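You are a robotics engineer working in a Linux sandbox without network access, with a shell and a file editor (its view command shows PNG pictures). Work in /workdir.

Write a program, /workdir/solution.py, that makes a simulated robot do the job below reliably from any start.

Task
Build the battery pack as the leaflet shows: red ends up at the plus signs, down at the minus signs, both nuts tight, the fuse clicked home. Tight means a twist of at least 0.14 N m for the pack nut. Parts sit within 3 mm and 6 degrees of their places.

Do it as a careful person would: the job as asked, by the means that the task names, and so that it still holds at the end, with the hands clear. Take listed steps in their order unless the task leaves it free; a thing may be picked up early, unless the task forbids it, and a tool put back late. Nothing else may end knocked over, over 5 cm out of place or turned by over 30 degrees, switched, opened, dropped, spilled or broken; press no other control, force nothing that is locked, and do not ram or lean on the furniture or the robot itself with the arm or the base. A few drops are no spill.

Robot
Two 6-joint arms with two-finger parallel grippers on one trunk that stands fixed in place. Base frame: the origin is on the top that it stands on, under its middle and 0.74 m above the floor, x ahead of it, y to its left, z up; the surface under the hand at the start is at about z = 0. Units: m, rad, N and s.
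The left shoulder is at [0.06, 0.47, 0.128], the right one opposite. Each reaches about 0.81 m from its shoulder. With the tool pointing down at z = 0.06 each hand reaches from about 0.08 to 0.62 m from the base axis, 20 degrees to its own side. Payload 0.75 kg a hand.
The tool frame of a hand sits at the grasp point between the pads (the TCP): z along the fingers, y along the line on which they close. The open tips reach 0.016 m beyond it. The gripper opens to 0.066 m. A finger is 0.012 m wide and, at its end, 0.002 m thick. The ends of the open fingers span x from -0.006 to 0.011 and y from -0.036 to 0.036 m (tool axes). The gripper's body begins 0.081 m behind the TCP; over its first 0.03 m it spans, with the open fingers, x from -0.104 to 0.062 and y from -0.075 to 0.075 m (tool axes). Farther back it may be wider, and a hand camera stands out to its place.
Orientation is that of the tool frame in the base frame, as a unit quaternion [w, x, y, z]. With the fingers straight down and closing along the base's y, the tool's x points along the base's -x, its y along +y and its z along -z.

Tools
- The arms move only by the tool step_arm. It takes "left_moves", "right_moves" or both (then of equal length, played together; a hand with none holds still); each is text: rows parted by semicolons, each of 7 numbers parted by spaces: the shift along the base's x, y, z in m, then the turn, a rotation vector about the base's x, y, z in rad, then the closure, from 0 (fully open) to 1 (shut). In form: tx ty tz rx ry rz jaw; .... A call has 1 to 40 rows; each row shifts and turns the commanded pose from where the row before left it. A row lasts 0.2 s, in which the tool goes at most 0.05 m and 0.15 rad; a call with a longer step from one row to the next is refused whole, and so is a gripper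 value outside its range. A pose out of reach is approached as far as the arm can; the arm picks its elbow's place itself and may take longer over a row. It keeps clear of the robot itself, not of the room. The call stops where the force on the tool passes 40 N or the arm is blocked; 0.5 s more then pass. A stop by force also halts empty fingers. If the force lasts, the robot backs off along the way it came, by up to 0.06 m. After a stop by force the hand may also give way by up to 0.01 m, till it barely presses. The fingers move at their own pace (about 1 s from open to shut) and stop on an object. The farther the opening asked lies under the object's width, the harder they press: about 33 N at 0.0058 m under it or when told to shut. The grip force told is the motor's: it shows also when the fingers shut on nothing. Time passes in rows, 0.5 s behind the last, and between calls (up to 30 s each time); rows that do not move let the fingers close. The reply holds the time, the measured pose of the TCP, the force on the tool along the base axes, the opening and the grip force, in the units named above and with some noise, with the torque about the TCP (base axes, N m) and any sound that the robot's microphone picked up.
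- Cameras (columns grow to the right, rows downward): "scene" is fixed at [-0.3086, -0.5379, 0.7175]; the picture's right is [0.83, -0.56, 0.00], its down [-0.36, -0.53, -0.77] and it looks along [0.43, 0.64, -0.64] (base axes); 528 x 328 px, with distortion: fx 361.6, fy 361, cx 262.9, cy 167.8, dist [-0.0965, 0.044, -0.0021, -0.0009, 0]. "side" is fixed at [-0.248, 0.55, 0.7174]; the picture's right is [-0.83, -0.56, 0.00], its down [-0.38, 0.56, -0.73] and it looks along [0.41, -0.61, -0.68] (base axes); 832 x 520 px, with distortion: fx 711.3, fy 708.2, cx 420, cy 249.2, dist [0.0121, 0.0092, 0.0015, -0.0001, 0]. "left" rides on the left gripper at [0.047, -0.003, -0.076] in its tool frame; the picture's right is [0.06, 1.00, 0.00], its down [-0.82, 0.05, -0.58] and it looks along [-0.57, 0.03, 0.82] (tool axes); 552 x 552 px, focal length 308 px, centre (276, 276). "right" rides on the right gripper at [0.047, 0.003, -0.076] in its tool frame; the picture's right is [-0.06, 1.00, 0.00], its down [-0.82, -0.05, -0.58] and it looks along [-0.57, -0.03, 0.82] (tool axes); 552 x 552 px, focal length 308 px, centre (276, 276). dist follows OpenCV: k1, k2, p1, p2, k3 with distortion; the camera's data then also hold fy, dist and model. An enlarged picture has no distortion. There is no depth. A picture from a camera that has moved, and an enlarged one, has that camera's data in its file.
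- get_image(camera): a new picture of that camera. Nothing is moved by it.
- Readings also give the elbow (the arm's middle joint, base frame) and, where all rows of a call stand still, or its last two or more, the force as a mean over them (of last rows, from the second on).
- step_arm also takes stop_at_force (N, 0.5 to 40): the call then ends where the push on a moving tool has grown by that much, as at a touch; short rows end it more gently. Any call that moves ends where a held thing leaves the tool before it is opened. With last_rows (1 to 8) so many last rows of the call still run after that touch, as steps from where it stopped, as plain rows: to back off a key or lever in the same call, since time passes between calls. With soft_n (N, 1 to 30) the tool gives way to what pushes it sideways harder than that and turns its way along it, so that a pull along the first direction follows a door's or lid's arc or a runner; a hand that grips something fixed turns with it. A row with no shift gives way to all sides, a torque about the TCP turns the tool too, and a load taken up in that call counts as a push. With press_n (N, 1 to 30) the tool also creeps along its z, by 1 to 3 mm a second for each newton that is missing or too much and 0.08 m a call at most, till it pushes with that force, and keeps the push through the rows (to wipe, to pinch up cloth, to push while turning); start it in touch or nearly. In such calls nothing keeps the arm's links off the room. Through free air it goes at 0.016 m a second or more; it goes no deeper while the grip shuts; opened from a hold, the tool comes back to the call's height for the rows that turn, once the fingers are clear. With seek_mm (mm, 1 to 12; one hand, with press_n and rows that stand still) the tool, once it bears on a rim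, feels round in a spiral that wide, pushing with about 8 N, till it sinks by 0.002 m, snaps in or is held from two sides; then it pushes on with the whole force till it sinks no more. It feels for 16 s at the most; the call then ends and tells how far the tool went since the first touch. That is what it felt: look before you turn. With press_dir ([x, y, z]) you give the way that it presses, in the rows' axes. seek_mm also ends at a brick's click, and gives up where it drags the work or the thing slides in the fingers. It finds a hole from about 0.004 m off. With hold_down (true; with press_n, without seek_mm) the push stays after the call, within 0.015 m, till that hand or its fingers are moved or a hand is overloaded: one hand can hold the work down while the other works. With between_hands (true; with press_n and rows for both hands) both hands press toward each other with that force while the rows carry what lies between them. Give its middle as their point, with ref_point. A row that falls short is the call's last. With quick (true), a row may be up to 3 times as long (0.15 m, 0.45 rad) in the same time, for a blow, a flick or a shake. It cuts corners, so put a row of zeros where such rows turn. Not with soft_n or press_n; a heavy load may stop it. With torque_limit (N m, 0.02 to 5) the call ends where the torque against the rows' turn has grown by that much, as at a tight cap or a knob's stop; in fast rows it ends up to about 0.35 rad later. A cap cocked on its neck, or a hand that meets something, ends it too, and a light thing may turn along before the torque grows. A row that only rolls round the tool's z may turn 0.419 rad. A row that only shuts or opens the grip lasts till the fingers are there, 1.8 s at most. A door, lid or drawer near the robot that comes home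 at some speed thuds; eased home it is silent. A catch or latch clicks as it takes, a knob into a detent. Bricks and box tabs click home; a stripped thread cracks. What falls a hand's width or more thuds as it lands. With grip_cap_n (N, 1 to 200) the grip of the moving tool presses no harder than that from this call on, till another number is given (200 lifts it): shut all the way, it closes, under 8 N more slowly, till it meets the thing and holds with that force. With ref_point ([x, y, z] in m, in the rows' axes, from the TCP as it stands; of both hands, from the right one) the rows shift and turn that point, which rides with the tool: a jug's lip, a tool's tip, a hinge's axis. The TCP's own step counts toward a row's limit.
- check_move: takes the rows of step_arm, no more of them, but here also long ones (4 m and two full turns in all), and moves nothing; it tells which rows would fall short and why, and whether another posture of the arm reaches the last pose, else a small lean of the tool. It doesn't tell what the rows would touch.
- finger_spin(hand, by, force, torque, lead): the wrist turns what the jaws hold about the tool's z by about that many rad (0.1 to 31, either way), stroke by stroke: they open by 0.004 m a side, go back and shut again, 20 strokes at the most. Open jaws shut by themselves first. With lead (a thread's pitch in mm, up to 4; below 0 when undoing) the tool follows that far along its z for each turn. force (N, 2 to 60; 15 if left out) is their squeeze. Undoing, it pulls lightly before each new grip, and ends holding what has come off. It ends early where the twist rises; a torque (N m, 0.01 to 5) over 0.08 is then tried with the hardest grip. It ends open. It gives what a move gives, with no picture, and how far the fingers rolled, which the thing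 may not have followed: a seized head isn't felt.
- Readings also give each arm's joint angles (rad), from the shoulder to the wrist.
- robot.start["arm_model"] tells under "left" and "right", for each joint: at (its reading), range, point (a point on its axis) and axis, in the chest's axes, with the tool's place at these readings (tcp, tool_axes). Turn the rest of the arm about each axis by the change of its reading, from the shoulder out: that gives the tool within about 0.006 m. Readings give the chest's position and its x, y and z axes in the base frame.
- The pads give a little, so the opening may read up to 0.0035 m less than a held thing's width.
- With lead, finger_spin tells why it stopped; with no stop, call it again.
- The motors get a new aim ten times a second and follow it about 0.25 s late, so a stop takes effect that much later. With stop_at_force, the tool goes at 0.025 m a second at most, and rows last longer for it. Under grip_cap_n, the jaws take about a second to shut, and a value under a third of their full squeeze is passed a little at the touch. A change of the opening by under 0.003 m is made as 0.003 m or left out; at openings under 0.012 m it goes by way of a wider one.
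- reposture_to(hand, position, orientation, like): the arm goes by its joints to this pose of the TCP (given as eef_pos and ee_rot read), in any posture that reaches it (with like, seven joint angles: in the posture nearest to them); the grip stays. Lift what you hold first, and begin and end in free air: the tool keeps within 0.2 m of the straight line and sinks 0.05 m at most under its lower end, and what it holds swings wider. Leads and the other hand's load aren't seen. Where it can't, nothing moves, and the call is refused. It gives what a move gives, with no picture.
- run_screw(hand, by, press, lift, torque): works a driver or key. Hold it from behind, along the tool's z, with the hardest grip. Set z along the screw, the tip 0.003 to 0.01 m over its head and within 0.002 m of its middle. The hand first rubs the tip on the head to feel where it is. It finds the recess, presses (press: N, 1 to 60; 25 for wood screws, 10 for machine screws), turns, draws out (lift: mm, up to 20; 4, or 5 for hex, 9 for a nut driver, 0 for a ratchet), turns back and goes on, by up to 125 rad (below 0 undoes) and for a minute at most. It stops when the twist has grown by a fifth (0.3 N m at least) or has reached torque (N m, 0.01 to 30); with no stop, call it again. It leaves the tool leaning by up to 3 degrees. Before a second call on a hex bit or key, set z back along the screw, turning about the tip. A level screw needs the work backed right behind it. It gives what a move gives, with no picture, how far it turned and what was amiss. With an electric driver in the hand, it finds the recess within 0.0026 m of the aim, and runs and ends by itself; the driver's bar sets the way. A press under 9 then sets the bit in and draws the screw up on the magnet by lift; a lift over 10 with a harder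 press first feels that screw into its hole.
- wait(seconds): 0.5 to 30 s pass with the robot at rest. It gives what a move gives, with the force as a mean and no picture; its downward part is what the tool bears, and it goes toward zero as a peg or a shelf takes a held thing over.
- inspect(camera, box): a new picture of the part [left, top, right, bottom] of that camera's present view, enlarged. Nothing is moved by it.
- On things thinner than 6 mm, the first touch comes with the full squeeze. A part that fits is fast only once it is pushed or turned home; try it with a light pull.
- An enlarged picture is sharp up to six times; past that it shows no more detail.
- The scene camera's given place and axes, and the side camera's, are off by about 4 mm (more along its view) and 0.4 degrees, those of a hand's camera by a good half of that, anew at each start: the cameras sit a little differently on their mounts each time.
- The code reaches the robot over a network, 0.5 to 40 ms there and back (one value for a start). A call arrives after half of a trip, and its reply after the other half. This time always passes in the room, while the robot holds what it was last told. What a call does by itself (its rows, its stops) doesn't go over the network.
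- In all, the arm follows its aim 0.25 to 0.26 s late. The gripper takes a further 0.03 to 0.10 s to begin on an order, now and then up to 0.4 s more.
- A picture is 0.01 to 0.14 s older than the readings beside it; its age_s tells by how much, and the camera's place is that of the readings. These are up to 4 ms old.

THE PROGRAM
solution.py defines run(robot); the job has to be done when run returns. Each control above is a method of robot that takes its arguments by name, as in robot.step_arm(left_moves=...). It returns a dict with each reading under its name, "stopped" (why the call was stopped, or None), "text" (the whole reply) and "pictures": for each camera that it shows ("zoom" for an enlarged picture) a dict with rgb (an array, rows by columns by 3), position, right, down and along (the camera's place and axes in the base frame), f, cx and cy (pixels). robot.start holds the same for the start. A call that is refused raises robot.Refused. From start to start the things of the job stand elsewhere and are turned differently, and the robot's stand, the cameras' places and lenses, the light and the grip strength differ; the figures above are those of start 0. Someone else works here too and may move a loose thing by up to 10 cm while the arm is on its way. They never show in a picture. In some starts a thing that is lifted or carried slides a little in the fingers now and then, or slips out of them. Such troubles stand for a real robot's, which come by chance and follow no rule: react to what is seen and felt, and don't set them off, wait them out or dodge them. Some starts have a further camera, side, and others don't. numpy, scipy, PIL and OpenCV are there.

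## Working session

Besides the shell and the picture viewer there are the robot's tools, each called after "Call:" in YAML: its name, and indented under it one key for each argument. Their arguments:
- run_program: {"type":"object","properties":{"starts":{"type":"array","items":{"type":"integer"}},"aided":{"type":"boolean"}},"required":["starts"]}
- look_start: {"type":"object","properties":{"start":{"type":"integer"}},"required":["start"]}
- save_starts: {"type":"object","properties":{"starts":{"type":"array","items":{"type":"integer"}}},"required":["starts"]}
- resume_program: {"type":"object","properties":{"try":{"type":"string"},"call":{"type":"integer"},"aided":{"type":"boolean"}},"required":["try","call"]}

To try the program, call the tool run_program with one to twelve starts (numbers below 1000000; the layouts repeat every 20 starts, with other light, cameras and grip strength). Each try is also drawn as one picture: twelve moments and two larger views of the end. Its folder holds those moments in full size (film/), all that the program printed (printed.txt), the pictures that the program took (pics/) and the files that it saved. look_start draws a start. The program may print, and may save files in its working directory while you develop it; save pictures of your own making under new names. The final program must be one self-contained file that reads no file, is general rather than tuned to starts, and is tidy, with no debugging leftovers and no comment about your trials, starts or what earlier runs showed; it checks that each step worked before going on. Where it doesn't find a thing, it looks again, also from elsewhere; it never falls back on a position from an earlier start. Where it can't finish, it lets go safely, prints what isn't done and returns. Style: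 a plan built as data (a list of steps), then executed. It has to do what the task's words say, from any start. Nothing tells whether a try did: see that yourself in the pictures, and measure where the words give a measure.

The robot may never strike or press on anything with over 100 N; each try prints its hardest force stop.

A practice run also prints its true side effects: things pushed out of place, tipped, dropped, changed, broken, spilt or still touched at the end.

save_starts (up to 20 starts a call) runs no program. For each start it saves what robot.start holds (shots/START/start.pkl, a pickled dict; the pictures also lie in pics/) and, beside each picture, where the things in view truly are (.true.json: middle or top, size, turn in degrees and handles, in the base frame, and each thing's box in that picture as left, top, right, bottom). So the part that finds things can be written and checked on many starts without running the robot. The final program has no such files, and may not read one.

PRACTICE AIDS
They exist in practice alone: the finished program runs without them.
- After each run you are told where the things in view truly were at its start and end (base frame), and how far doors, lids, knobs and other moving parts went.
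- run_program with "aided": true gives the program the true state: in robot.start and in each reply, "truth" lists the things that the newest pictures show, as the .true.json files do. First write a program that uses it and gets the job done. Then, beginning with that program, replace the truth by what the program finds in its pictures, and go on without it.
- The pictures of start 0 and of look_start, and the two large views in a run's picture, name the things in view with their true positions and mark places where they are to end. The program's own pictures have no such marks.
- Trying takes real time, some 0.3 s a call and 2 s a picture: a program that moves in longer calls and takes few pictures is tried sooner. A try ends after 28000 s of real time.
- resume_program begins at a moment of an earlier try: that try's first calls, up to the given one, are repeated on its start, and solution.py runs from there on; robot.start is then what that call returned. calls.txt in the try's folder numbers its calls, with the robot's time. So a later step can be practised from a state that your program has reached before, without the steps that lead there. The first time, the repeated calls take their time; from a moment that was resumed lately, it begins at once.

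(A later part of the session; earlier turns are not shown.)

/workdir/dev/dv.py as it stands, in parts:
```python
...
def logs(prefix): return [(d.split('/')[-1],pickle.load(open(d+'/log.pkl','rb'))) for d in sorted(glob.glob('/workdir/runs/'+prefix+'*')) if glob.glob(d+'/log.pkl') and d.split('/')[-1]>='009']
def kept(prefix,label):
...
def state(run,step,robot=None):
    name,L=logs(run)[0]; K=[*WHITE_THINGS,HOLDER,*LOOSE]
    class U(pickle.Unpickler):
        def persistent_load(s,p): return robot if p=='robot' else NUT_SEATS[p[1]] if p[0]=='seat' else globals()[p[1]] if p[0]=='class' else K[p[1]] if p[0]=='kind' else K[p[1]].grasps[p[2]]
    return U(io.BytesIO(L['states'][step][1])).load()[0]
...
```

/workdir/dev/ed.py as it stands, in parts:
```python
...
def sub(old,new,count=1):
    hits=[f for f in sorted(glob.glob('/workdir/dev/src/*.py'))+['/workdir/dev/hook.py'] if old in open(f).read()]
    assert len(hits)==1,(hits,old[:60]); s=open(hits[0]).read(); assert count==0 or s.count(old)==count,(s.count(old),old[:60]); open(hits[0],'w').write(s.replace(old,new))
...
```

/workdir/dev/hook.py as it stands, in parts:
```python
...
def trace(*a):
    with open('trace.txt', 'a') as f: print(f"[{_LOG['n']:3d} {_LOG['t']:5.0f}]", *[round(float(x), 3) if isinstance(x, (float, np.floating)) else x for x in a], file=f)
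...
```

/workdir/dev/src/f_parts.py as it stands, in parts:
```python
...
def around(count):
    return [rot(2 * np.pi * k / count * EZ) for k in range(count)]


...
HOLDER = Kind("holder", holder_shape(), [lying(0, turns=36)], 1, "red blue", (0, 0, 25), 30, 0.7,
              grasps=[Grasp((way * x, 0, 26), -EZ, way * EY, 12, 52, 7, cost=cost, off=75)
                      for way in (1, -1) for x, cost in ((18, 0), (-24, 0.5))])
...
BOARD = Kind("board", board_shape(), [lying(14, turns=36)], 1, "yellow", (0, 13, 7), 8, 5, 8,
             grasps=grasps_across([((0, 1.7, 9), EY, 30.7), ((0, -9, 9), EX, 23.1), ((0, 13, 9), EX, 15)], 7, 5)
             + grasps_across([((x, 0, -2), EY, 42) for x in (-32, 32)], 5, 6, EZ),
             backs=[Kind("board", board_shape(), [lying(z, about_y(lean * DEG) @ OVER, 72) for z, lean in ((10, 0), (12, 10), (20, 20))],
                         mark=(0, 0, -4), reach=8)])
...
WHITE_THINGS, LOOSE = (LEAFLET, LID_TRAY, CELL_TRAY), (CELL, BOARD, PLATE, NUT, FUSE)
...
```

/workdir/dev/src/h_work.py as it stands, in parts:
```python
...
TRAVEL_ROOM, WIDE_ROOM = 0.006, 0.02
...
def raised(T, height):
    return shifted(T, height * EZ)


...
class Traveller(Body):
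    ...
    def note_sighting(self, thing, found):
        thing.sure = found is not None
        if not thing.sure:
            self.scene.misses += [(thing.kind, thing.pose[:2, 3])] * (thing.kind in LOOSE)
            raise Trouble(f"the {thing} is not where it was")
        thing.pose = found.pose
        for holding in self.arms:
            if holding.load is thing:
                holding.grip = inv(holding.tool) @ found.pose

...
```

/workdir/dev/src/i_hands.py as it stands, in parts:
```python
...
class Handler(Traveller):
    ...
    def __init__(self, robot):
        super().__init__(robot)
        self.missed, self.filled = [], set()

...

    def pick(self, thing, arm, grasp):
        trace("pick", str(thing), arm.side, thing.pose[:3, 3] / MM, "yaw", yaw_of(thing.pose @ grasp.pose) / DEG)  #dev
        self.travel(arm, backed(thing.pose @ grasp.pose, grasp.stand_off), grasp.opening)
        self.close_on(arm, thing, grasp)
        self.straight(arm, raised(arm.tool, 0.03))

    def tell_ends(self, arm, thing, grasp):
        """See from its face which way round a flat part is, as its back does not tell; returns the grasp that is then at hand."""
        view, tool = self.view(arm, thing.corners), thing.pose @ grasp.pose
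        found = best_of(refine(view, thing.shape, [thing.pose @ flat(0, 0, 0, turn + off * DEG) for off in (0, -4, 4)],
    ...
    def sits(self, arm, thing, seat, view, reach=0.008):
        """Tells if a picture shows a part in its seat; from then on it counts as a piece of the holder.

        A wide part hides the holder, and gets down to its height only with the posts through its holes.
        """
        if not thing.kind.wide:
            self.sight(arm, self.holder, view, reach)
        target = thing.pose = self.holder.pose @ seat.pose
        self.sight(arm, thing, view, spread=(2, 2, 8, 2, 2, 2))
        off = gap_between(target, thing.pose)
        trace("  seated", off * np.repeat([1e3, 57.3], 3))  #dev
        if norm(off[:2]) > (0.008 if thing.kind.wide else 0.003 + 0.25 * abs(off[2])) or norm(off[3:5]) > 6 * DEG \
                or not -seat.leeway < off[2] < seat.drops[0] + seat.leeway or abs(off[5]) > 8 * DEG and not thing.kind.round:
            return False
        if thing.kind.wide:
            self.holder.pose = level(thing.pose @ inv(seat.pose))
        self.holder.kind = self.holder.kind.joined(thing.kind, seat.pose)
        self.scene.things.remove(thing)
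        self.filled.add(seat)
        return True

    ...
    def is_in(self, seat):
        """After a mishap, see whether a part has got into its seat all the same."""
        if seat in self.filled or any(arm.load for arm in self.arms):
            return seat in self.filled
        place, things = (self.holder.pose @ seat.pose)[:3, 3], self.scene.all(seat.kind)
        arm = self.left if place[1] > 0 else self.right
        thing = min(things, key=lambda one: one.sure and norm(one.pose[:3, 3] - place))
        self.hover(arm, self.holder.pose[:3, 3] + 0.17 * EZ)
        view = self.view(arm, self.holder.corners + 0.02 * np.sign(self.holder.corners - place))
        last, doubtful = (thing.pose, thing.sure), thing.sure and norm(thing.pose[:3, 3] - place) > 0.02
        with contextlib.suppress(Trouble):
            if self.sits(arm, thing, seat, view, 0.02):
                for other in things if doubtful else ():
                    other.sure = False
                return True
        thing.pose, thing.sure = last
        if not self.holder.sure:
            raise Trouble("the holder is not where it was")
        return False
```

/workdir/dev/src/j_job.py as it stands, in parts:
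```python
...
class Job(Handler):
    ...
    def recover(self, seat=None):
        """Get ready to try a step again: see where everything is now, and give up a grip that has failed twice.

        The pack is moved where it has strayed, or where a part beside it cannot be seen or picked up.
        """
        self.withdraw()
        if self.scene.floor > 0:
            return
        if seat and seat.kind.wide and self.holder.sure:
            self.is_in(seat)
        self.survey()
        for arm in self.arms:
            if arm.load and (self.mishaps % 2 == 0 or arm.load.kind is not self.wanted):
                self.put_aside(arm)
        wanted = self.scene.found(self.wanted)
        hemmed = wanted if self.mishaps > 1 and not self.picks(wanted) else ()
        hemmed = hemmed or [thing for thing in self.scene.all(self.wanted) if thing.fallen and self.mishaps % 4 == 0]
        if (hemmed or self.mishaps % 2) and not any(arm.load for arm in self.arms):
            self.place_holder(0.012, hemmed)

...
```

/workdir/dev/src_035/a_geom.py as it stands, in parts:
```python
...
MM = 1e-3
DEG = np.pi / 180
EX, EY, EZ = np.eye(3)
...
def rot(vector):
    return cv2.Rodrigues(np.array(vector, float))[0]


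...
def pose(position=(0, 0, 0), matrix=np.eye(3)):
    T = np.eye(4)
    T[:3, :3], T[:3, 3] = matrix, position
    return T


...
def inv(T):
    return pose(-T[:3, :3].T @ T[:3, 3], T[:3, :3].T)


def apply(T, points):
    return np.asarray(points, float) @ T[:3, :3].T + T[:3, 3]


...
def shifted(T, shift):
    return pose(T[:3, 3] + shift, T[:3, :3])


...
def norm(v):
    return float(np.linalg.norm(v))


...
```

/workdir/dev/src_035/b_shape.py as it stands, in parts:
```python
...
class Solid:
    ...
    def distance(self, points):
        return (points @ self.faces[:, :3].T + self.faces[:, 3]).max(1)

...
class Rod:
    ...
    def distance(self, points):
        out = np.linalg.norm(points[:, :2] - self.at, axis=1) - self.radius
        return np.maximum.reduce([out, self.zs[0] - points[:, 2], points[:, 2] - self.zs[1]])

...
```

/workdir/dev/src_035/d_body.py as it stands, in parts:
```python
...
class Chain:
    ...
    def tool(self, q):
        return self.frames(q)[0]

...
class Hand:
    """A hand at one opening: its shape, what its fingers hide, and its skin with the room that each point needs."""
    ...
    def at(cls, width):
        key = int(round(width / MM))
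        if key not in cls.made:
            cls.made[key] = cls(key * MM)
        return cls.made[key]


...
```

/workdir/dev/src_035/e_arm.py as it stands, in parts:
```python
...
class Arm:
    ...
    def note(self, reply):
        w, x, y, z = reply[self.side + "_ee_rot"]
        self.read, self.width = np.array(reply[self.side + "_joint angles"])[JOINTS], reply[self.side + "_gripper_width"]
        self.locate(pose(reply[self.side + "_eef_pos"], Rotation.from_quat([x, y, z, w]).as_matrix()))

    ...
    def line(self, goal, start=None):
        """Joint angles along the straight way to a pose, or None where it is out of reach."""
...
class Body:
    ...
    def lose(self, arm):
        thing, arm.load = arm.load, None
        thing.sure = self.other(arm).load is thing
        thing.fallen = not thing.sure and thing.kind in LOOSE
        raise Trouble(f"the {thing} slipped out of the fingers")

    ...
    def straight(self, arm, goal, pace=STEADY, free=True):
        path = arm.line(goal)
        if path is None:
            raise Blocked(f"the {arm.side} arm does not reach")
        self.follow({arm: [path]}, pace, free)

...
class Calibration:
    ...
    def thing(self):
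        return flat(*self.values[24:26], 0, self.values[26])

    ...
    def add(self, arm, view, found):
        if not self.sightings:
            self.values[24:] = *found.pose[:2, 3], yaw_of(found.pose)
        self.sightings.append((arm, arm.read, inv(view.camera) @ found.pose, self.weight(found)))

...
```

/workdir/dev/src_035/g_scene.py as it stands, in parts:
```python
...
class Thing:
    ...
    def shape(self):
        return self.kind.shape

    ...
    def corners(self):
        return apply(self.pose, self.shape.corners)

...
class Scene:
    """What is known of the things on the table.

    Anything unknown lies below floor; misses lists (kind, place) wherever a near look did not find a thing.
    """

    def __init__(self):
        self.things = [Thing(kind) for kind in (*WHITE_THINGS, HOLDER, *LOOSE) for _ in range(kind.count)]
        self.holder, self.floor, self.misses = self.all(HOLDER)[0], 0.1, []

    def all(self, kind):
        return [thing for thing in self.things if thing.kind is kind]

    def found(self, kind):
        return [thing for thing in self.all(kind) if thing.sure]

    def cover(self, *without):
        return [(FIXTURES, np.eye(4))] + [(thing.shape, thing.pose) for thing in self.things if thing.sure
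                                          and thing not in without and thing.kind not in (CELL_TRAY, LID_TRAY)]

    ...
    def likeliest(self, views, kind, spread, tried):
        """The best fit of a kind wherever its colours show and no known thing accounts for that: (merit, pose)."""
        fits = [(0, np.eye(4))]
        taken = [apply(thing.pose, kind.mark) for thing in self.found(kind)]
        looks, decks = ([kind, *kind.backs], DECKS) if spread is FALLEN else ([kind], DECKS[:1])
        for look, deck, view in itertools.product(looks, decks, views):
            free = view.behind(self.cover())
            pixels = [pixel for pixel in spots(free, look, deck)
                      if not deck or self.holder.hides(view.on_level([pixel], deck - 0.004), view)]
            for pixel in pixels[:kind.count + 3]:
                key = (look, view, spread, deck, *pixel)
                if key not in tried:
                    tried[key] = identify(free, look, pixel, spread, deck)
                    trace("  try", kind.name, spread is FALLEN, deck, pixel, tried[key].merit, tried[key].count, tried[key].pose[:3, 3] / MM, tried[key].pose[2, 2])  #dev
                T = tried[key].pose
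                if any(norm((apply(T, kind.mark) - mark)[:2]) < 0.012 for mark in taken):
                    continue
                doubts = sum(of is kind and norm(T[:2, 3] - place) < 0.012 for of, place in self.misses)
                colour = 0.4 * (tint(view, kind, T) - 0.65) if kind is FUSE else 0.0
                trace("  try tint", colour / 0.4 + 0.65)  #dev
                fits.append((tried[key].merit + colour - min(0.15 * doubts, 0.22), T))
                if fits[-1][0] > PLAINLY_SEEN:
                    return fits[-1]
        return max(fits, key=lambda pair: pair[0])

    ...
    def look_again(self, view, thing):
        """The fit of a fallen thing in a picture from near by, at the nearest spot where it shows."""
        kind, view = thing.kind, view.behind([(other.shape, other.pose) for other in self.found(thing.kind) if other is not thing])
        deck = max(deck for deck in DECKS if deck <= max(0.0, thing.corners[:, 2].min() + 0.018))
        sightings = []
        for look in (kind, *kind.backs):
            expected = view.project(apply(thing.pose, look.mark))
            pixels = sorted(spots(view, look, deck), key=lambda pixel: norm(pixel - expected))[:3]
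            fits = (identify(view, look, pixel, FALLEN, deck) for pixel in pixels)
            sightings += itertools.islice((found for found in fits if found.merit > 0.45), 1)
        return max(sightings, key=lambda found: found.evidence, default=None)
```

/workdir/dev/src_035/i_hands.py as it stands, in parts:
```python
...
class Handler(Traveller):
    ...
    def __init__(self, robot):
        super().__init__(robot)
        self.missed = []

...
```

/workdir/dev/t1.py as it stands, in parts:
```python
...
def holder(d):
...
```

```bash
cd /workdir/dev; cat src/f_parts.py; cat ed.py; cat hook.py; cat x_slip.py x_slip2.py
```

```text
# ---------------------------------------------------------------- the parts (mm, each in its own frame)

SOCKETS = [(x, y) for y in (12, -12) for x in (0, -24, 24)]
POSTS = [(-52, 0), (52, 0)]
ON_SIDE, ON_FACE, OVER = rot(90 * DEG * EY), rot(90 * DEG * EX), rot(180 * DEG * EX)

# Colours as ranges of hue (degrees) with the least saturation.
HUES = {"red": (-22, 14, 0.3), "orange": (14, 38, 0.3), "yellow": (36, 64, 0.3), "blue": (203, 250, 0.38)}


def is_plus(x, y):
    return (x == 0) == (y > 0)


def post_end(x, y, start):
    return Rod(x, y, (start, 92.2), 2.47, ANY, (), 1), disc(x, y, 93.6, 1.56, ANY, 1)


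def holder_shape():
    pieces = [bevelled((-62, 62), (-30, 30), (0, 8), 1.6, DARK, foot=False)]
    for x, y in SOCKETS:
        rim, paint, side = *((RED_RIM, RED) if is_plus(x, y) else (BLUE_RIM, BLUE)), np.sign(y)
        label = [(x + dx, 26.33 * side, z) for dx, z in ((-9.25, 9.85), (9.25, 9.85), (9.25, 25.9), (-9.25, 25.9))]
        pieces += [Rod(x, y, (6, 26.7), 12.1), disc(x, y, 28, 12.18, rim, 3), disc(x, y, 26.8, 9.2, minus(rim), 3),
                   polygon(label, paint, 4, side * EY)]
    for x, y in POSTS:
        pieces += [Rod(x, y, (20, 74), 3.4, ANY, (), 3), *post_end(x, y, 76)]
    return Shape(*pieces, box((-36, 36), (-26, -24.5), (6, 27.9)), box((-36, 36), (24.5, 26), (6, 27.9)))


def cell_shape():
    return Shape(Rod(0, 0, (-31.35, 9.3), 9.1, GREEN, (0,)), Rod(0, 0, (9.3, 31.15), 9.1, RED, (1,)), band(9.3, 9.1, RED),
                 disc(0, 0, 31.85, 6.98, minus(RED)), disc(0, 0, -32.5, 6.83, minus(GREEN)))


def plate_shape():
    strips = [patch((x - 5.2, x + 5.2), (-18.2, 18.2), 0.2, NOT_BLUE) for x in (-24, 0, 24)]
    dots = [disc(x, y, 0.4, 2.84, YELLOW) for x, y in SOCKETS]
    holes = [disc(x, y, z, 2.8, NOT_BLUE, 1) for x, y in POSTS for z in (0, -3.2)]
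    cups = [box((-36, 36), (-24, 24), (-9.5, -3.2)), *(disc(x, y, -9.5, 11.9, ANY, 3, -EZ) for x, y in SOCKETS)]
    return Shape(box((-62, 62), (-27, 27), (-3.2, 0), BLUE), *cups, *strips, *dots, *holes)


def board_shape():
    chips = [box((x - 5, x + 5), (y - 4, y + 4), (0, 2), NOT_GREEN, 2) for x in (-29, 29) for y in (-11, 11)]
    eyelets = [piece for x, y in POSTS for piece in (Rod(x, y, (-4, -2), 7.1), disc(x, y, 0, 2.97, ANY, 1),
                                                     disc(x, y, -4, 7.1, RED_RIM, 1), disc(x, y, -4, 3.6, minus(RED_RIM), 2))]
    sockets = box((-11.55, 11.55), (-13.65, -4.35), (0, 9), NOT_GREEN, 2), box((-7.5, 7.5), (9, 17), (0, 9), YELLOW, 2)
    return Shape(box((-62, 62), (-21, 21), (-2, 0), GREEN, glossy_back=True), *sockets, *chips, *eyelets)


def nut_shape():
    bores = [disc(0, 0, z, radius, (-1, 0.3, 0.3), 0.8) for z, radius in ((0, 2.76), (-12.9, 3.4))]
    return Shape(Rod(0, 0, (-10.1, 0), 9.62, RED, gap=1.5), Rod(0, 0, (-12.9, -10.1), 6, ANY, (0,), 1.5), *bores)


def fuse_shape():
    blades = [polygon([(x + dx, y, z) for dx, z in ((-2.66, -12), (2.66, -12), (2.66, -19.8), (-2.66, -19.8))], ANY, 0.8,
                      np.sign(y) * EY, 0.65) for x in (-4.7, 4.7) for y in (-0.4, 0.4)]
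    return Shape(bevelled((-9.45, 9.45), (-2.5, 2.5), (-12, 0), 0.75, ORANGE, 1), box((-7.3, 7.3), (-0.4, 0.4), (-19.8, -12)), *blades)


def tray_shape(x, y, *fittings):
    rims = [box(xs, ys, (0, 9)) for side in (-1, 1)
            for xs, ys in (((side * x, side * (x - 3)), (-y, y)), ((-x, x), (side * y, side * (y - 3))))]
    return Shape(box((-x, x), (-y, y), (0, 4)), *rims, *fittings, patch((-x, x), (-y, y), 9.2, WHITE, 6))


def leaflet_shape():
    face = [(0, -210, 0), (178, -210, 256), (178, 210, 256), (0, 210, 0)]
    return Shape(Solid(face + [(193, -210, 0), (193, 210, 0)]), polygon(np.array(face) - (0.5, 0, 0), WHITE, 10))


def lying(z, matrix=np.eye(3), turns=1, arc=360, middle=0):
    """The poses in which a thing rests at a height (mm), at so many turns about the vertical."""
    yaws = middle + arc * ((np.arange(turns) + 0.5) / turns - 0.5)
    return [pose((0, 0, z * MM), rot(yaw * DEG * EZ) @ matrix) for yaw in yaws]


class Grasp:
    """A way to hold a thing (mm).

    From so far off, the fingers pass point along approach, by depth, and close on width, or on up to more than that.
    """

    def __init__(self, point, approach, closing, depth, width, gap, middle=PAD_MIDDLE / MM, cost=0.0, off=STAND_OFF / MM, more=2):
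        across = np.cross(closing, approach)
        self.pose = pose((np.array(point) + approach * (depth - TIP / MM) - across * middle) * MM,
                         np.c_[across, closing, approach])
        self.depth, self.width, self.widest, self.cost = depth * MM, width * MM, (width + more) * MM, cost
        self.opening, self.stand_off = min(OPENING, (width + 2 * gap) * MM), off * MM


def around(count):
    return [rot(2 * np.pi * k / count * EZ) for k in range(count)]


def grasps_over_end(z, way, *how):
    return [Grasp((0, 0, z), way * EZ, spin @ EY, *how) for spin in around(24)]


def grasps_from_side(places, *how, spins=12, cost=2):
    """Round a rod from its side, at places given as (z, lean)."""
    return [Grasp((0, 0, z), spin @ about_y(lean * DEG) @ EX, way * spin @ EY, *how, cost=cost + abs(lean) / 30)
            for z, lean in places for spin in around(spins) for way in (1, -1)]


def grasps_across(places, depth, gap, approach=-EZ, **options):
    """Square or leaning, either way round, at places given as (point, closing axis, width); the first is the best."""
    return [Grasp(point, rot(lean * DEG * closing) @ approach, way * closing, depth, width, gap,
                  cost=0.3 * rank + abs(lean) / 8, **options)
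            for rank, (point, closing, width) in enumerate(places) for way in (1, -1) for lean in (0, 20, -20, 35, -35)]


class Kind:
    """What a kind of thing looks like, how it lies and how it is held.

    It is sought where its colours show at mark, within reach of that, in each of its rests; it may be rise higher or
    lower than such a rest and lean by so many degrees. Once it has fallen, it may also lie in one of its falls, or
    show one of its backs, which are kinds with other colours.
    Turned about its z by a turn over folds it is the same.
    """

    def __init__(self, name, shape, rests, count=1, colours="", mark=(0, 0, 0), reach=0, rise=1.0, lean=0.2, folds=1,
                 grasps=(), falls=(), backs=()):
        self.name, self.shape, self.rests, self.count, self.colours = name, shape, rests, count, colours.split()
        self.mark, self.reach, self.spread = np.array(mark) * MM, reach * MM, (30, 30, rise, lean, lean, 20)
        self.turns, self.grasps = [pose(matrix=spin) for spin in around(folds)], grasps
        self.falls, self.backs = list(falls), list(backs)
        self.skin, self.round, self.wide = shape.skin(4 * MM) if grasps else None, folds > 2, shape.radius > 0.05

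    def at_rest(self, T):
        """A pose turned about the thing's middle, so that it stands or lies level on the nearest of its sides."""
        up = max(np.vstack([np.eye(3), -np.eye(3)]) if not self.round else (EZ, -EZ, unit(T[2, :3] * (1, 1, 0))),
                 key=lambda side: side @ T[2, :3])
        middle = pose(apply(T, self.shape.middle))
        return middle @ pose(matrix=swing(T[:3, :3] @ up, EZ)) @ inv(middle) @ T

    def joined(self, part, T):
        """This kind with a part fixed to it; a wide part, which covers it, is from then on what it is found by."""
        whole = copy.copy(self)
        whole.shape = Shape(*self.shape.pieces, Placed(part.shape, T, part.wide))
        if part.wide:
            whole.colours, whole.mark, whole.reach = part.colours, apply(T, part.mark), part.reach
        return whole


LEAFLET = Kind("leaflet", leaflet_shape(), [lying(0, turns=9, arc=36)])
CELL_TRAY = Kind("cell tray", tray_shape(80, 85, *(Rod(x, y, (4, 18), 12.5) for x in (-35, 35) for y in (-50, 0, 50))),
                 [lying(0, turns=15, arc=75)])
LID_TRAY = Kind("lid tray", tray_shape(105, 90, box((-79, -69), (-62, -38), (4, 12)),
                                       *(box((-28, 3), (y - 2.5, y + 2.5), (4, 16)) for y in (-35, 35))),
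                [lying(0, turns=15, arc=75)])
HOLDER = Kind("holder", holder_shape(), [lying(0, turns=36)], 1, "red blue", (0, 0, 25), 30, 0.7,
              grasps=[Grasp((way * x, 0, 26), -EZ, way * EY, 12, 52, 7, cost=cost, off=75)
                      for way in (1, -1) for x, cost in ((18, 0), (-24, 0.5))])
CELL = Kind("cell", cell_shape(), [lying(35), lying(11, ON_SIDE, 24), lying(33, OVER)], 6, "red", (0, 0, 20), 12, 2.5, 3, 24,
            [*grasps_over_end(32.5, -1, 13, 18, 5, 2), *grasps_over_end(-32.5, 1, 13, 18, 5, 2),
             *grasps_from_side(((-12, 0), (12, 0), (-24, 0), (24, 0), (-16, -30), (16, 30)), 5, 18, 5),
             *grasps_from_side(((-14, 0), (14, 0)), 3, 18, 3, spins=36, cost=4)])
PLATE = Kind("plate", plate_shape(), [lying(14, turns=24, arc=180)], 1, "blue", (0, 0, 0), 40, 2.5, 3, 2,
             grasps_across([((x, 0, 0), EY, 54) for x in (0, -20, 20)], 6.5, 6)
             + grasps_across([((x, 0, -9.3), EY, 47.8) for x in (-24, 24)], 5, 7, EZ, more=8), [lying(2, OVER, 24, 180)])
BOARD = Kind("board", board_shape(), [lying(14, turns=36)], 1, "yellow", (0, 13, 7), 8, 5, 8,
             grasps=grasps_across([((0, 1.7, 9), EY, 30.7), ((0, -9, 9), EX, 23.1), ((0, 13, 9), EX, 15)], 7, 5)
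             + grasps_across([((x, 0, -2), EY, 42) for x in (-32, 32)], 5, 6, EZ),
             backs=[Kind("board", board_shape(), [lying(z, about_y(lean * DEG) @ OVER, 72) for z, lean in ((10, 0), (12, 10), (20, 20))],
                         mark=(0, 0, -4), reach=8)])
NUT = Kind("nut", nut_shape(), [lying(16)], 2, "red", (0, 0, -5), 8, 2.5, 12, 24,
           [*grasps_over_end(0, -1, 8, 20, 4, 0), *grasps_over_end(-10.1, 1, 6, 20, 4, 0),
            *grasps_from_side(((-6, -25), (-5.5, -38)), 4, 20, 4)],
           [lying(11.5, ON_SIDE, 18), lying(2, OVER), lying(15, rot(38 * DEG * EY), 8)])
FUSE = Kind("fuse", fuse_shape(), [lying(24, turns=18, arc=180)], 1, "orange", (0, 0, -6), 6, 1.5, 1.5, 2,
            grasps_across([((0, 0, 0), EY, 5)], 8, 5)
            + [Grasp((0, 2.5 * side, -8), unit(slope * EZ - side * EY), way * EX, 4, 18.9, 4, cost=cost)
               for side in (1, -1) for way in (1, -1) for slope, cost in ((0.3, 2), (0, 2.5))]
            + [Grasp((9.45 * side, 0, -6), -side * EX, way * EY, 7, 5, 5, cost=3) for side in (1, -1) for way in (1, -1)],
            [lying(4.5, ON_FACE, 24), lying(11.5, ON_SIDE, 24)])
WHITE_THINGS, LOOSE = (LEAFLET, LID_TRAY, CELL_TRAY), (CELL, BOARD, PLATE, NUT, FUSE)
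FIXTURES = Shape(Rod(0, 0, (0, 45), 58), Rod(0, 0, (45, 115), 42),
                 Solid([(x + dx, dy, z) for x, z in ((0, 110), (-300, 500)) for dx in (-30, 30) for dy in (-25, 25)]),
                 *(Rod(60, y, zs, radius) for y in (-470, 470) for zs, radius in (((0, 15), 108), ((15, 190), 70))))
import glob
def sub(old,new,count=1):
    hits=[f for f in sorted(glob.glob('/workdir/dev/src/*.py'))+['/workdir/dev/hook.py'] if old in open(f).read()]
    assert len(hits)==1,(hits,old[:60]); s=open(hits[0]).read(); assert count==0 or s.count(old)==count,(s.count(old),old[:60]); open(hits[0],'w').write(s.replace(old,new))
def redo(start,end,new):
    """replace from the text start up to (not including) the text end"""
    hits=[f for f in sorted(glob.glob('/workdir/dev/src/*.py')) if start in open(f).read()]
    assert len(hits)==1,(hits,start); s=open(hits[0]).read(); assert s.count(start)==1,start; i=s.index(start); j=s.index(end,i+len(start)) if end else len(s); open(hits[0],'w').write(s[:i]+new+s[j:])


# ---- dev harness
import pickle, time
np.set_printoptions(precision=2, suppress=True, linewidth=200)
_LOG = dict(calls=[], views=[], t=0, n=0)
def trace(*a):
    with open('trace.txt', 'a') as f: print(f"[{_LOG['n']:3d} {_LOG['t']:5.0f}]", *[round(float(x), 3) if isinstance(x, (float, np.floating)) else x for x in a], file=f)
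def keep(label, view, items, **more):
    ok = cv2.imencode('.jpg', view.rgb.astype(np.uint8)[:, :, ::-1], [cv2.IMWRITE_JPEG_QUALITY, 93, cv2.IMWRITE_JPEG_SAMPLING_FACTOR, cv2.IMWRITE_JPEG_SAMPLING_FACTOR_444])[1].tobytes()
    _LOG['views'].append(dict(label=label, n=_LOG['n'], rgb=ok, f=view.f, cx=view.centre[0] + .5, cy=view.centre[1] + .5, camera=view.camera,
        items=[(T, [a for a in find_edges(view, s, T, 2)]) for s, T in items], cover=[T for _, T in view.cover], width=getattr(view, 'width', .066), **more))
class _Proxy:
    def __init__(s, r): s._r = r; s.start = r.start; s.Refused = r.Refused; s.truth = r.start.get('truth')
    def __getattr__(s, name):
        def f(**k):
            t0 = time.time(); r = getattr(s._r, name)(**k); _LOG.setdefault('real', []).append(time.time() - t0); _LOG['n'] += 1; _LOG['t'] = r.get('time', _LOG['t'])
            if r.get('truth'): s.truth = r['truth']
            _LOG['calls'].append(dict(name=name, args=k, reply={a: b for a, b in r.items() if a != 'pictures'}))
            extra = [l for l in r['text'].split('\n') if not l.startswith(('time', 'left_', 'right_', 'left joints', 'right joints', 'chest'))]
            if name not in ('get_image', 'inspect') and (extra or r['stopped']): trace('   >>', name, r['stopped'], extra)
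            return r
        return f
_run = run
def run(robot):
    t0 = time.time()
    try: _run(_Proxy(robot))
    finally:
        pickle.dump(_LOG, open('log.pkl', 'wb')); trace('real', time.time() - t0, 'cpu', time.process_time())
def truth(robot, name):
    return [t for t in robot.truth if t['name'] == name]

import io, base64
class _P(pickle.Pickler):
    def persistent_id(s, o):
        if isinstance(o, _Proxy): return 'robot'
        if isinstance(o, Kind) and o in _KINDS: return ('kind', _KINDS.index(o))
        if isinstance(o, Seat) and o in NUT_SEATS: return ('seat', NUT_SEATS.index(o))
        if isinstance(o, Grasp):
            for i, k in enumerate(_KINDS):
                if o in k.grasps: return ('grasp', i, k.grasps.index(o))
        if isinstance(o, type) and o.__name__ in globals() and globals()[o.__name__] is o and o.__module__ == Kind.__module__: return ('class', o.__name__)
    def reducer_override(s, o):
        if type(o).__module__ == Kind.__module__ and not isinstance(o, type) and hasattr(o, '__dict__') and not callable(o): return (object.__new__, (type(o),), o.__dict__)
        return NotImplemented
_KINDS = [*WHITE_THINGS, HOLDER, *LOOSE]
def checkpoint(job, number, words):
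    trace('==== step', number, words)
    reply, job.reply = job.reply, None; f = io.BytesIO(); _P(f).dump((job, number)); job.reply = reply
    _LOG.setdefault('states', {})[number] = (_LOG['n'], f.getvalue())
    pickle.dump(_LOG, open('log.pkl', 'wb'))
def load_state(data, robot):
    class U(pickle.Unpickler):
        def persistent_load(s, p): return robot if p == 'robot' else NUT_SEATS[p[1]] if p[0] == 'seat' else globals()[p[1]] if p[0] == 'class' else _KINDS[p[1]] if p[0] == 'kind' else _KINDS[p[1]].grasps[p[2]]
    return U(io.BytesIO(data)).load()
def resumed(robot):
    if RESUME is None: return Job(robot), 0
    n, data, later, _ = min(RESUME, key=lambda r: abs(r[3] - robot.start['time']))
    _LOG['n'] = n; job, number = load_state(base64.b64decode(data), robot); job.reply = robot.start
    job.__dict__.setdefault('clicked', False)
    if later:
        for arm in job.arms: arm.load = None; arm.note(robot.start); arm.resync(); arm.jaw = float(np.clip(1 - arm.width / OPENING, 0, 1))
    return job, number

def say(job, arm, *w):
    r = job.reply; trace('  ', *w, 'F', r[arm.side + '_force'], 'w', arm.width, 'tip', apply(inv(job.holder.pose) @ arm.tool, (0, 0, TIP)) / MM, 'lean', arm.tool[:2, 2] / DEG, 'lag', (arm.aimed - arm.read) / DEG)
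def truly(job, *names): return [(t['name'][-6:], [round(1000 * c) for c in t['centre']], t['yaw'], t['tilt']) for t in job.robot.truth or () if any(n in t['name'] for n in names)]
def log_lag(arm, before, ways):
    _LOG.setdefault('lags', []).append(dict(n=_LOG['n'], side=arm.side, before=before, ways=ways, read=arm.read.copy(), joints=arm.joints, aimed=arm.aimed.copy(), aim=arm.aim.copy(), bias=arm.bias.copy(), lead=arm.lead(arm.joints, ways)))
# forced slips: each start lets one cell, one nut, the fuse and sometimes the plate or board fall once, soon after the lift
_pick0 = Handler.pick
def _pick(self, thing, arm, grasp):
    _pick0(self, thing, arm, grasp)
    todo = _LOG.setdefault('todo', None)
    if todo is None:
        rng = np.random.default_rng(int(abs(self.robot.start['left_eef_pos'][0]) * 1e6) + 5)
        todo = _LOG['todo'] = dict(rng=rng, cell=rng.integers(0, 6), nut=rng.integers(0, 2), fuse=0, plate=rng.integers(0, 3), board=rng.integers(0, 3))
    name = str(thing)
    if name in todo:
        todo[name] -= 1
        if todo[name] == -1:
            rng = todo['rng']
            if rng.random() < 0.6:
                T = raised(arm.tool, rng.uniform(0.02, 0.09)); T[:2, 3] += rng.uniform(0, 0.6) * (self.holder.pose - T)[:2, 3]
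                with contextlib.suppress(Blocked): self.travel(arm, T)
            trace('FORCED SLIP', name, thing.pose[:3, 3] / MM)
            arm.load = None; self.set_jaw(arm, min(OPENING, grasp.width + 0.012)); arm.load = thing; self.set_jaw(arm, 0)
Handler.pick = _pick
# forced slips: the plate and the board each fall twice, somewhere along the way to their seat
_follow0, _pick0 = Body.follow, Handler.pick
def _todo(self):
    if 'todo' not in _LOG:
        _LOG['todo'] = dict(rng=np.random.default_rng(int(abs(self.robot.start['left_eef_pos'][0]) * 1e6) + 5), plate=2, board=2, count=0)
    return _LOG['todo']
def _pick(self, thing, arm, grasp):
    todo = _todo(self); todo['count'] = 0
    _pick0(self, thing, arm, grasp)
    if todo.get(str(thing), 0) > 0 and grasp.pose[2, 2] < 0:
        todo['count'] = int(todo['rng'].choice([1, 1, 2, 2, 2, 3]))
def _follow(self, routes, pace=FAST, free=True):
    todo = _todo(self)
    for arm, route in routes.items():
        if arm.load and todo['count'] > 0:
            todo['count'] -= 1
            if todo['count'] == 0:
                thing, grasp = arm.load, arm.grasp; todo[str(thing)] -= 1
                stops = [(i, j) for i, path in enumerate(route) for j in range(1, len(path))]
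                i, j = stops[int(len(stops) * todo['rng'].uniform(0.3, 0.999))]
                _follow0(self, {arm: list(route[:i]) + [list(route[i][:j + 1])]}, pace, free)
                trace('FORCED SLIP', str(thing), thing.pose[:3, 3] / MM, 'in holder', (inv(self.holder.pose) @ thing.pose)[:3, 3] / MM)
                arm.load = None; self.set_jaw(arm, min(OPENING, grasp.width + 0.012)); arm.load = thing
                self.straight(arm, raised(arm.tool, 0.02)); self.set_jaw(arm, 0)
    return _follow0(self, routes, pace, free)
Handler.pick, Body.follow = _pick, _follow
```

```bash
cd /workdir/dev; cat > t91.py <<'E'
from dv import *
job=state('036_start6',10); name,L=logs('036_start6')[0]
v=[v for v in kept('036_start6','sight board') if v.n==494][0]; T=v.T; H=job.holder
lags=[l for l in L['lags'] if 494<=l['n']<=506]
for l in lags: print(l['n'],l['side'],job.left.chain.tool(l['joints'])[:3,3]/MM if l['side']=='left' else job.right.chain.tool(l['joints'])[:3,3]/MM)
for i in range(500,505):
    r=L['calls'][i]['reply']; print(i+1,L['calls'][i]['name'],r.get('left_force'),r.get('right_force'),r.get('left_gripper_width'))
for rise in np.arange(0,0.12,0.01):
    print(round(rise,2),(H.shape.distance(apply(inv(H.pose)@raised(T,rise),BOARD.skin)).min()/MM).round(1))
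E
python t91.py
```

```text
495 left [272.51 -34.21  34.34]
496 left [272.47 -33.8   31.86]
502 left [268.28 -36.51  54.3 ]
503 left [146.87   7.46 209.5 ]
504 right [114.06 -57.28 167.42]
501 step_arm [2.7, -0.9, 4.3] [1.8, 2.8, 0.9] 0.0407
502 step_arm [1.4, -1.6, -5.0] [0.6, 2.5, 0.9] 0.0407
503 step_arm [5.0, -8.2, -0.3] [-0.1, 1.6, -1.3] 0.0407
504 step_arm [2.6, -4.8, -0.2] [0.0, 1.6, 2.4] 0.0407
505 inspect None None None
0.0 7.8
0.01 11.8
0.02 11.8
0.03 11.8
0.04 17.2
0.05 13.8
0.06 10.8
0.07 10.8
0.08 10.8
0.09 19.4
0.1 21.2
0.11 30.0
```

```bash
cd /workdir/dev; cat >> t91.py <<'E'
print('---')
a=[l for l in lags if l['n']==502][0]['joints']; b=[l for l in lags if l['n']==503][0]['joints']
arm=job.left
print(a/DEG,b/DEG)
r=L['calls'][500]['reply']; arm.note(r); grip=inv(arm.tool)@T
rows=np.array([[float(x) for x in row.split()] for row in L['calls'][502]['args']['left_moves'].split(';')])
P=arm.chain.tool(a)
for row in rows:
    for s in (0.5,0.5):
        P=pose(P[:3,3]+s*row[:3],rot(s*row[3:6])@P[:3,:3])
        print(P[:3,3]/MM,(H.shape.distance(apply(inv(H.pose)@P@grip,BOARD.skin)).min()/MM).round(1),(H.shape.distance(apply(inv(H.pose)@P,Hand.at(0.04).skin)).min()/MM).round(1), (P@grip)[:3,3]/MM)
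E
python t91.py | sed -n '/---/,$p' | head -40
```

```text
---
[  55.52   48.87   53.55   35.25   86.37 -123.28] [ 63.61   1.77 108.06  60.14  47.53  94.43]
[266.73 -36.71  54.3 ] 14.5 -1.0 [231.7  -45.26  41.06]
[265.18 -36.91  54.3 ] 14.3 -1.2 [230.26 -46.33  41.37]
[262.88 -37.56  57.75] 16.1 -1.3 [228.26 -48.65  45.34]
[260.58 -38.21  61.2 ] 19.8 -1.5 [226.37 -50.97  49.26]
[258.28 -38.76  64.55] 16.8 -1.4 [224.56 -53.15  53.08]
[255.98 -39.31  67.9 ] 13.5 -1.6 [222.85 -55.31  56.86]
[253.63 -39.76  71.2 ] 12.4 -1.5 [221.17 -57.33  60.57]
[251.28 -40.21  74.5 ] 11.0 -1.6 [219.59 -59.33  64.23]
[248.98 -40.56  77.75] 8.5 -1.5 [218.12 -61.17  67.82]
[246.68 -40.91  81.  ] 5.1 1.1 [216.75 -62.97  71.35]
[244.43 -41.11  84.2 ] 1.9 2.6 [215.48 -64.55  74.82]
[242.18 -41.31  87.4 ] -0.5 5.4 [214.3  -66.09  78.23]
[239.88 -41.41  90.5 ] 1.4 6.7 [213.12 -67.46  81.52]
[237.58 -41.51  93.6 ] 3.5 9.6 [212.02 -68.77  84.74]
[235.28 -41.46  96.65] 7.2 11.6 [210.95 -69.86  87.89]
[232.98 -41.41  99.7 ] 9.4 13.8 [209.94 -70.88  90.97]
[230.73 -41.31 102.7 ] 11.0 15.7 [209.02 -71.77  93.97]
[228.48 -41.21 105.7 ] 12.4 18.3 [208.14 -72.59  96.91]
[226.28 -40.96 108.65] 13.4 22.2 [207.34 -73.17  99.77]
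[224.08 -40.71 111.6 ] 13.8 23.1 [206.57 -73.68 102.56]
[221.88 -40.36 114.45] 14.6 22.6 [205.8  -74.   105.22]
[219.68 -40.01 117.3 ] 17.3 22.3 [205.06 -74.24 107.82]
[217.48 -39.56 120.05] 20.0 22.2 [204.31 -74.29 110.28]
[215.28 -39.11 122.8 ] 22.8 22.6 [203.58 -74.27 112.68]
[213.13 -38.56 125.5 ] 25.7 22.3 [202.87 -74.05 114.99]
[210.98 -38.01 128.2 ] 28.6 22.0 [202.16 -73.76 117.25]
[208.83 -37.36 130.85] 30.0 22.3 [201.42 -73.28 119.42]
[206.68 -36.71 133.5 ] 30.2 23.6 [200.67 -72.71 121.54]
[204.58 -35.96 136.  ] 30.0 25.3 [199.91 -71.97 123.48]
[202.48 -35.21 138.5 ] 30.1 27.4 [199.14 -71.15 125.36]
[200.43 -34.36 140.95] 30.1 29.5 [198.36 -70.15 127.17]
[198.38 -33.51 143.4 ] 30.0 30.0 [197.54 -69.08 128.93]
[196.33 -32.56 145.75] 30.0 30.1 [196.65 -67.84 130.56]
[194.28 -31.61 148.1 ] 30.2 30.2 [195.72 -66.53 132.16]
[192.28 -30.56 150.4 ] 30.1 30.0 [194.76 -65.06 133.69]
[190.28 -29.51 152.7 ] 30.3 30.0 [193.75 -63.52 135.18]
[188.33 -28.36 154.85] 30.4 30.1 [192.69 -61.83 136.51]
[186.38 -27.21 157.  ] 30.0 30.2 [191.58 -60.08 137.81]
```

```bash
cd /workdir/dev; cp -r src src_036; cat > e1.py <<'E'
from ed import *
# seated parts are never taken for loose ones
sub('''    Anything unknown lies below floor; misses lists (kind, place) wherever a near look did not find a thing.
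    """
''','''    Anything unknown lies below floor; misses lists (kind, place) wherever a near look did not find a thing,
    and filled the holder's seats that have got their part.
    """
''')
sub("self.holder, self.floor, self.misses = self.all(HOLDER)[0], 0.1, []","self.holder, self.floor, self.misses, self.filled = self.all(HOLDER)[0], 0.1, [], []")
sub('''    def cover(self, *without):''','''    def built_in(self, kind, T):
        """Tells if what is seen at a pose is a part that already sits in the holder."""
        return any(seat.kind is kind and norm((self.holder.pose @ seat.pose - T)[:3, 3]) < 0.016 for seat in self.filled)

    def cover(self, *without):''')
sub("if any(norm((apply(T, kind.mark) - mark)[:2]) < 0.012 for mark in taken):","if self.built_in(kind, T) or any(norm((apply(T, kind.mark) - mark)[:2]) < 0.012 for mark in taken):")
sub('''            sightings += itertools.islice((found for found in fits if found.merit > 0.45), 1)''',
'''            sightings += itertools.islice((one for one in fits if one.merit > 0.45 and not self.built_in(kind, one.pose)), 1)''')
sub("self.missed, self.filled = [], set()","self.missed = []")
sub("self.filled.add(seat)","self.scene.filled.append(seat)")
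sub('''        if seat in self.filled or any(arm.load for arm in self.arms):
            return seat in self.filled''','''        if seat in self.scene.filled or any(arm.load for arm in self.arms):
            return seat in self.scene.filled''')
# a lost thing no longer hangs in the air
sub('''        thing.fallen = not thing.sure and thing.kind in LOOSE
''','''        if not thing.sure:
            thing.pose, thing.fallen = shifted(thing.pose, -thing.corners[:, 2].min() * EZ), thing.kind in LOOSE
''')
sub('''        if seat and seat.kind.wide and self.holder.sure:
            self.is_in(seat)
''','''        if seat and seat.kind.wide and self.holder.sure:
            with contextlib.suppress(Blocked):
                self.is_in(seat)
''')
sub('''        self.straight(arm, raised(arm.tool, 0.03))

''','''        self.straight(arm, raised(arm.tool, 0.03))
        if thing.fallen:
            self.get_clear(arm)

''')
sub('''    def pick(self, thing, arm, grasp):''','''    def get_clear(self, arm):
        """Where a hand with its load is hemmed in, take it up and out by the way with the most room."""
        def room(step):
            return min(TRAVEL_ROOM, self.room(arm, shifted(arm.tool, step), arm.width, load=(arm.load, arm.grip)))

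        steps = [0.08 * EZ] + [0.03 * (EZ + spin @ EX) for spin in around(8)]
        steps = [step for step in steps if arm.line(shifted(arm.tool, step))]
        if steps and room(np.zeros(3)) < TRAVEL_ROOM:
            step = max(steps, key=lambda step: sum(room(share * step) for share in np.linspace(0.125, 1, 8)))
            trace("  get clear", step / MM, room(np.zeros(3)), room(step))  #dev
            self.straight(arm, shifted(arm.tool, step))

    def pick(self, thing, arm, grasp):''')
E
python e1.py; grep -n "filled" src/*.py; sed -n 1,126p src/d_body.py
```

```text
src/g_scene.py:149:    and filled the holder's seats that have got their part.
src/g_scene.py:154:        self.holder, self.floor, self.misses, self.filled = self.all(HOLDER)[0], 0.1, [], []
src/g_scene.py:164:        return any(seat.kind is kind and norm((self.holder.pose @ seat.pose - T)[:3, 3]) < 0.016 for seat in self.filled)
src/i_hands.py:391:        self.scene.filled.append(seat)
src/i_hands.py:400:        if seat in self.scene.filled or any(arm.load for arm in self.arms):
src/i_hands.py:401:            return seat in self.scene.filled
# ---------------------------------------------------------------- the robot's body

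JOINTS = [0, 1, 3, 4, 5, 6]
LOWEST = np.array([-3.0, -1.75, 0.1, -2.88, 0.33, -2.88])
HIGHEST = np.array([3.0, 1.16, 3.04, 2.88, 2.05, 2.88])
UPPER_ARM, FOREARM, HAND = np.array([0.05955, 0, 0.3]), 0.3, 0.1997
TRUNK_FOOT, TRUNK_WAY = np.array([0, 0, 0.11]), unit(np.array([-0.3, 0, 0.39]))
OPENING = 0.066
TIP = 0.016
PAD_MIDDLE = 0.0034
STAND_OFF = 0.04
MOUNTS = {"left": nudge([0.047, -0.003, -0.076, -0.49044, -0.46129, 1.45982]),
          "right": nudge([0.047, 0.003, -0.076, -0.46907, -0.49763, 1.57467])}


def about_y(angle):
    c, s = np.cos(angle), np.sin(angle)
    return np.array([[c, 0, s], [0, 1, 0], [-s, 0, c]])


def about_z(angle):
    c, s = np.cos(angle), np.sin(angle)
    return np.array([[c, -s, 0], [s, c, 0], [0, 0, 1]])


class Chain:
    """Kinematics of one arm: waist, shoulder, elbow, forearm roll, wrist pitch, wrist roll."""

    def __init__(self, side):
        self.sign = 1 if side == "left" else -1
        self.shoulder = np.array([0.06, 0.47 * self.sign, 0.128])

    def frames(self, q):
        """The tool's pose, and a point on each joint's axis with that axis."""
        upper = about_z(-self.sign * q[0]) @ about_y(q[1])
        fore = upper @ about_y(q[2])
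        hand = fore @ about_z(-self.sign * q[3]) @ about_y(q[4])
        elbow = self.shoulder + upper @ UPPER_ARM
        wrist = elbow + FOREARM * fore[:, 2]
        points = np.array([self.shoulder, self.shoulder, elbow, wrist, wrist, wrist])
        axes = np.array([-self.sign * EZ, upper[:, 1], upper[:, 1], -self.sign * fore[:, 2], hand[:, 1],
                         -self.sign * hand[:, 2]])
        return pose(wrist + HAND * hand[:, 2], hand @ about_z(-self.sign * q[5])), points, axes

    def tool(self, q):
        return self.frames(q)[0]

    def jacobian(self, q, point=(0, 0, 0)):
        T, points, axes = self.frames(q)
        return np.vstack([np.cross(axes, apply(T, point) - points).T, axes.T])

    def solve(self, T):
        """The joint angles for this pose, with the elbow up and the wrist bent forward, or None."""
        wrist = T[:3, 3] - HAND * T[:3, 2] - self.shoulder
        upper, bend = norm(UPPER_ARM), np.arctan2(UPPER_ARM[0], UPPER_ARM[2])
        cosine = (wrist @ wrist - upper ** 2 - FOREARM ** 2) / (2 * upper * FOREARM)
        if abs(cosine) > 0.96:
            return None
        heading, fold = np.arctan2(wrist[1], wrist[0]), np.arccos(cosine)
        lift = np.arctan2(norm(wrist[:2]), wrist[2]) - np.arctan2(FOREARM * np.sin(fold), upper + FOREARM * cosine)
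        rest = (about_z(heading) @ about_y(lift + fold)).T @ T[:3, :3]
        first, pitch = np.arctan2(rest[1, 2], rest[0, 2]), np.arccos(np.clip(rest[2, 2], -1, 1))
        last = yaw_of((about_z(first) @ about_y(pitch)).T @ rest)
        q = np.array([-self.sign * heading, lift - bend, fold + bend, -self.sign * first, pitch, -self.sign * last])
        return q if np.all((q > LOWEST) & (q < HIGHEST)) and (wrist[0] > 0.08 or self.clears_trunk(q)) else None

    def clears_trunk(self, q):
        """Tells if the forearm keeps its distance from the robot's own leaning trunk."""
        forearm = np.linspace(*self.frames(q)[1][2:4], 12)
        return np.linalg.norm(np.cross(forearm - TRUNK_FOOT, TRUNK_WAY), axis=1).min() > 0.115

    def gravity(self, q):
        """A rough measure of the weight's torque on each joint (N m)."""
        T, points, axes = self.frames(q)
        masses = ((0.7, (points[1] + points[2]) / 2, 2), (0.7, (points[2] + points[3]) / 2, 3),
                  (0.7, apply(T, (0, 0, -0.12)), 6))
        return sum(np.sum(np.cross(at - points, -9.81 * mass * EZ) * axes, axis=1) * (np.arange(6) < carriers)
                   for mass, at, carriers in masses)

    def strain(self, q):
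        """How awkward a posture is: it grows near the ends of the joints' ranges and of the arm's reach."""
        spare = np.minimum(q - LOWEST, HIGHEST - q)
        return float(np.sum(np.clip(1 - spare / 0.3, 0, 1) ** 2) + np.clip((1.2 - q[2]) / 0.5, 0, 2) ** 2)


def finger_corners(width):
    """The corners of the three lengths of each finger (mm, tool frame)."""
    levels = ((16, -2, 9, 0, 2.5), (-14, -13.5, 15, 2.7, 15.5), (-38, -19, 20, 5.5, 28), (-81, -25, 28, 7, 42))
    rings = [[(x, y, z) for x in (x0, x1) for y in (y0, y1)] for z, x0, x1, y0, y1 in levels]
    return [(np.array(a + b) + (0, width / MM / 2, 0)) * (1, side, 1)
            for side in (-1, 1) for a, b in zip(rings, rings[1:])]


PALM = [box((-40, 40), (-75, 75), (-120, -81)), box((-108, -40), (-24, 24), (-150, -81)),
        box((35, 65), (-15, 15), (-110, -68)), box((-40, 40), (-40, 40), (-230, -120))]


class Hand:
    """A hand at one opening: its shape, what its fingers hide, and its skin with the room that each point needs."""

    made = {}

    def __init__(self, width):
        fingers = [Solid(corners) for corners in finger_corners(width)]
        self.shape = Shape(*fingers, *PALM)
        self.cover = Shape(*(Solid(c + 1.2 * np.sign(c - c.mean(0))) for c in finger_corners(width)))
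        self.skin = np.vstack([piece.skin(gap * MM) for piece, gap in zip(self.shape.solids, (2.5, 5, 8) * 2 + (10,) * 4)])
        self.room = np.clip(0.08 * (0.006 - self.skin[:, 2]), 0, 0.008)

    @classmethod
    def at(cls, width):
        key = int(round(width / MM))
        if key not in cls.made:
            cls.made[key] = cls(key * MM)
        return cls.made[key]


def finger_edges(width):
    """The edges of the finger ends that a hand's camera sees against whatever lies behind."""
    rows = []
    for side in (-1, 1):
        near, far, back, outer, root = ((x * MM, side * (width / 2 + y * MM), z * MM) for x, y, z in (
            (8.4, 0, 16), (-1.5, 0, 16), (-12.7, 3.2, -14), (8.4, 2.06, 16), (14.4, 14.9, -14)))
        rows += [straight_edge(near, far, -EZ, DARK, 0.7 * MM), straight_edge(far, back, EX + side * EY, DARK, 1.5 * MM),
                 straight_edge(outer, root, -EX - EZ, DARK, 1.5 * MM)]
    return Shape(Mark(np.vstack(rows)))
```

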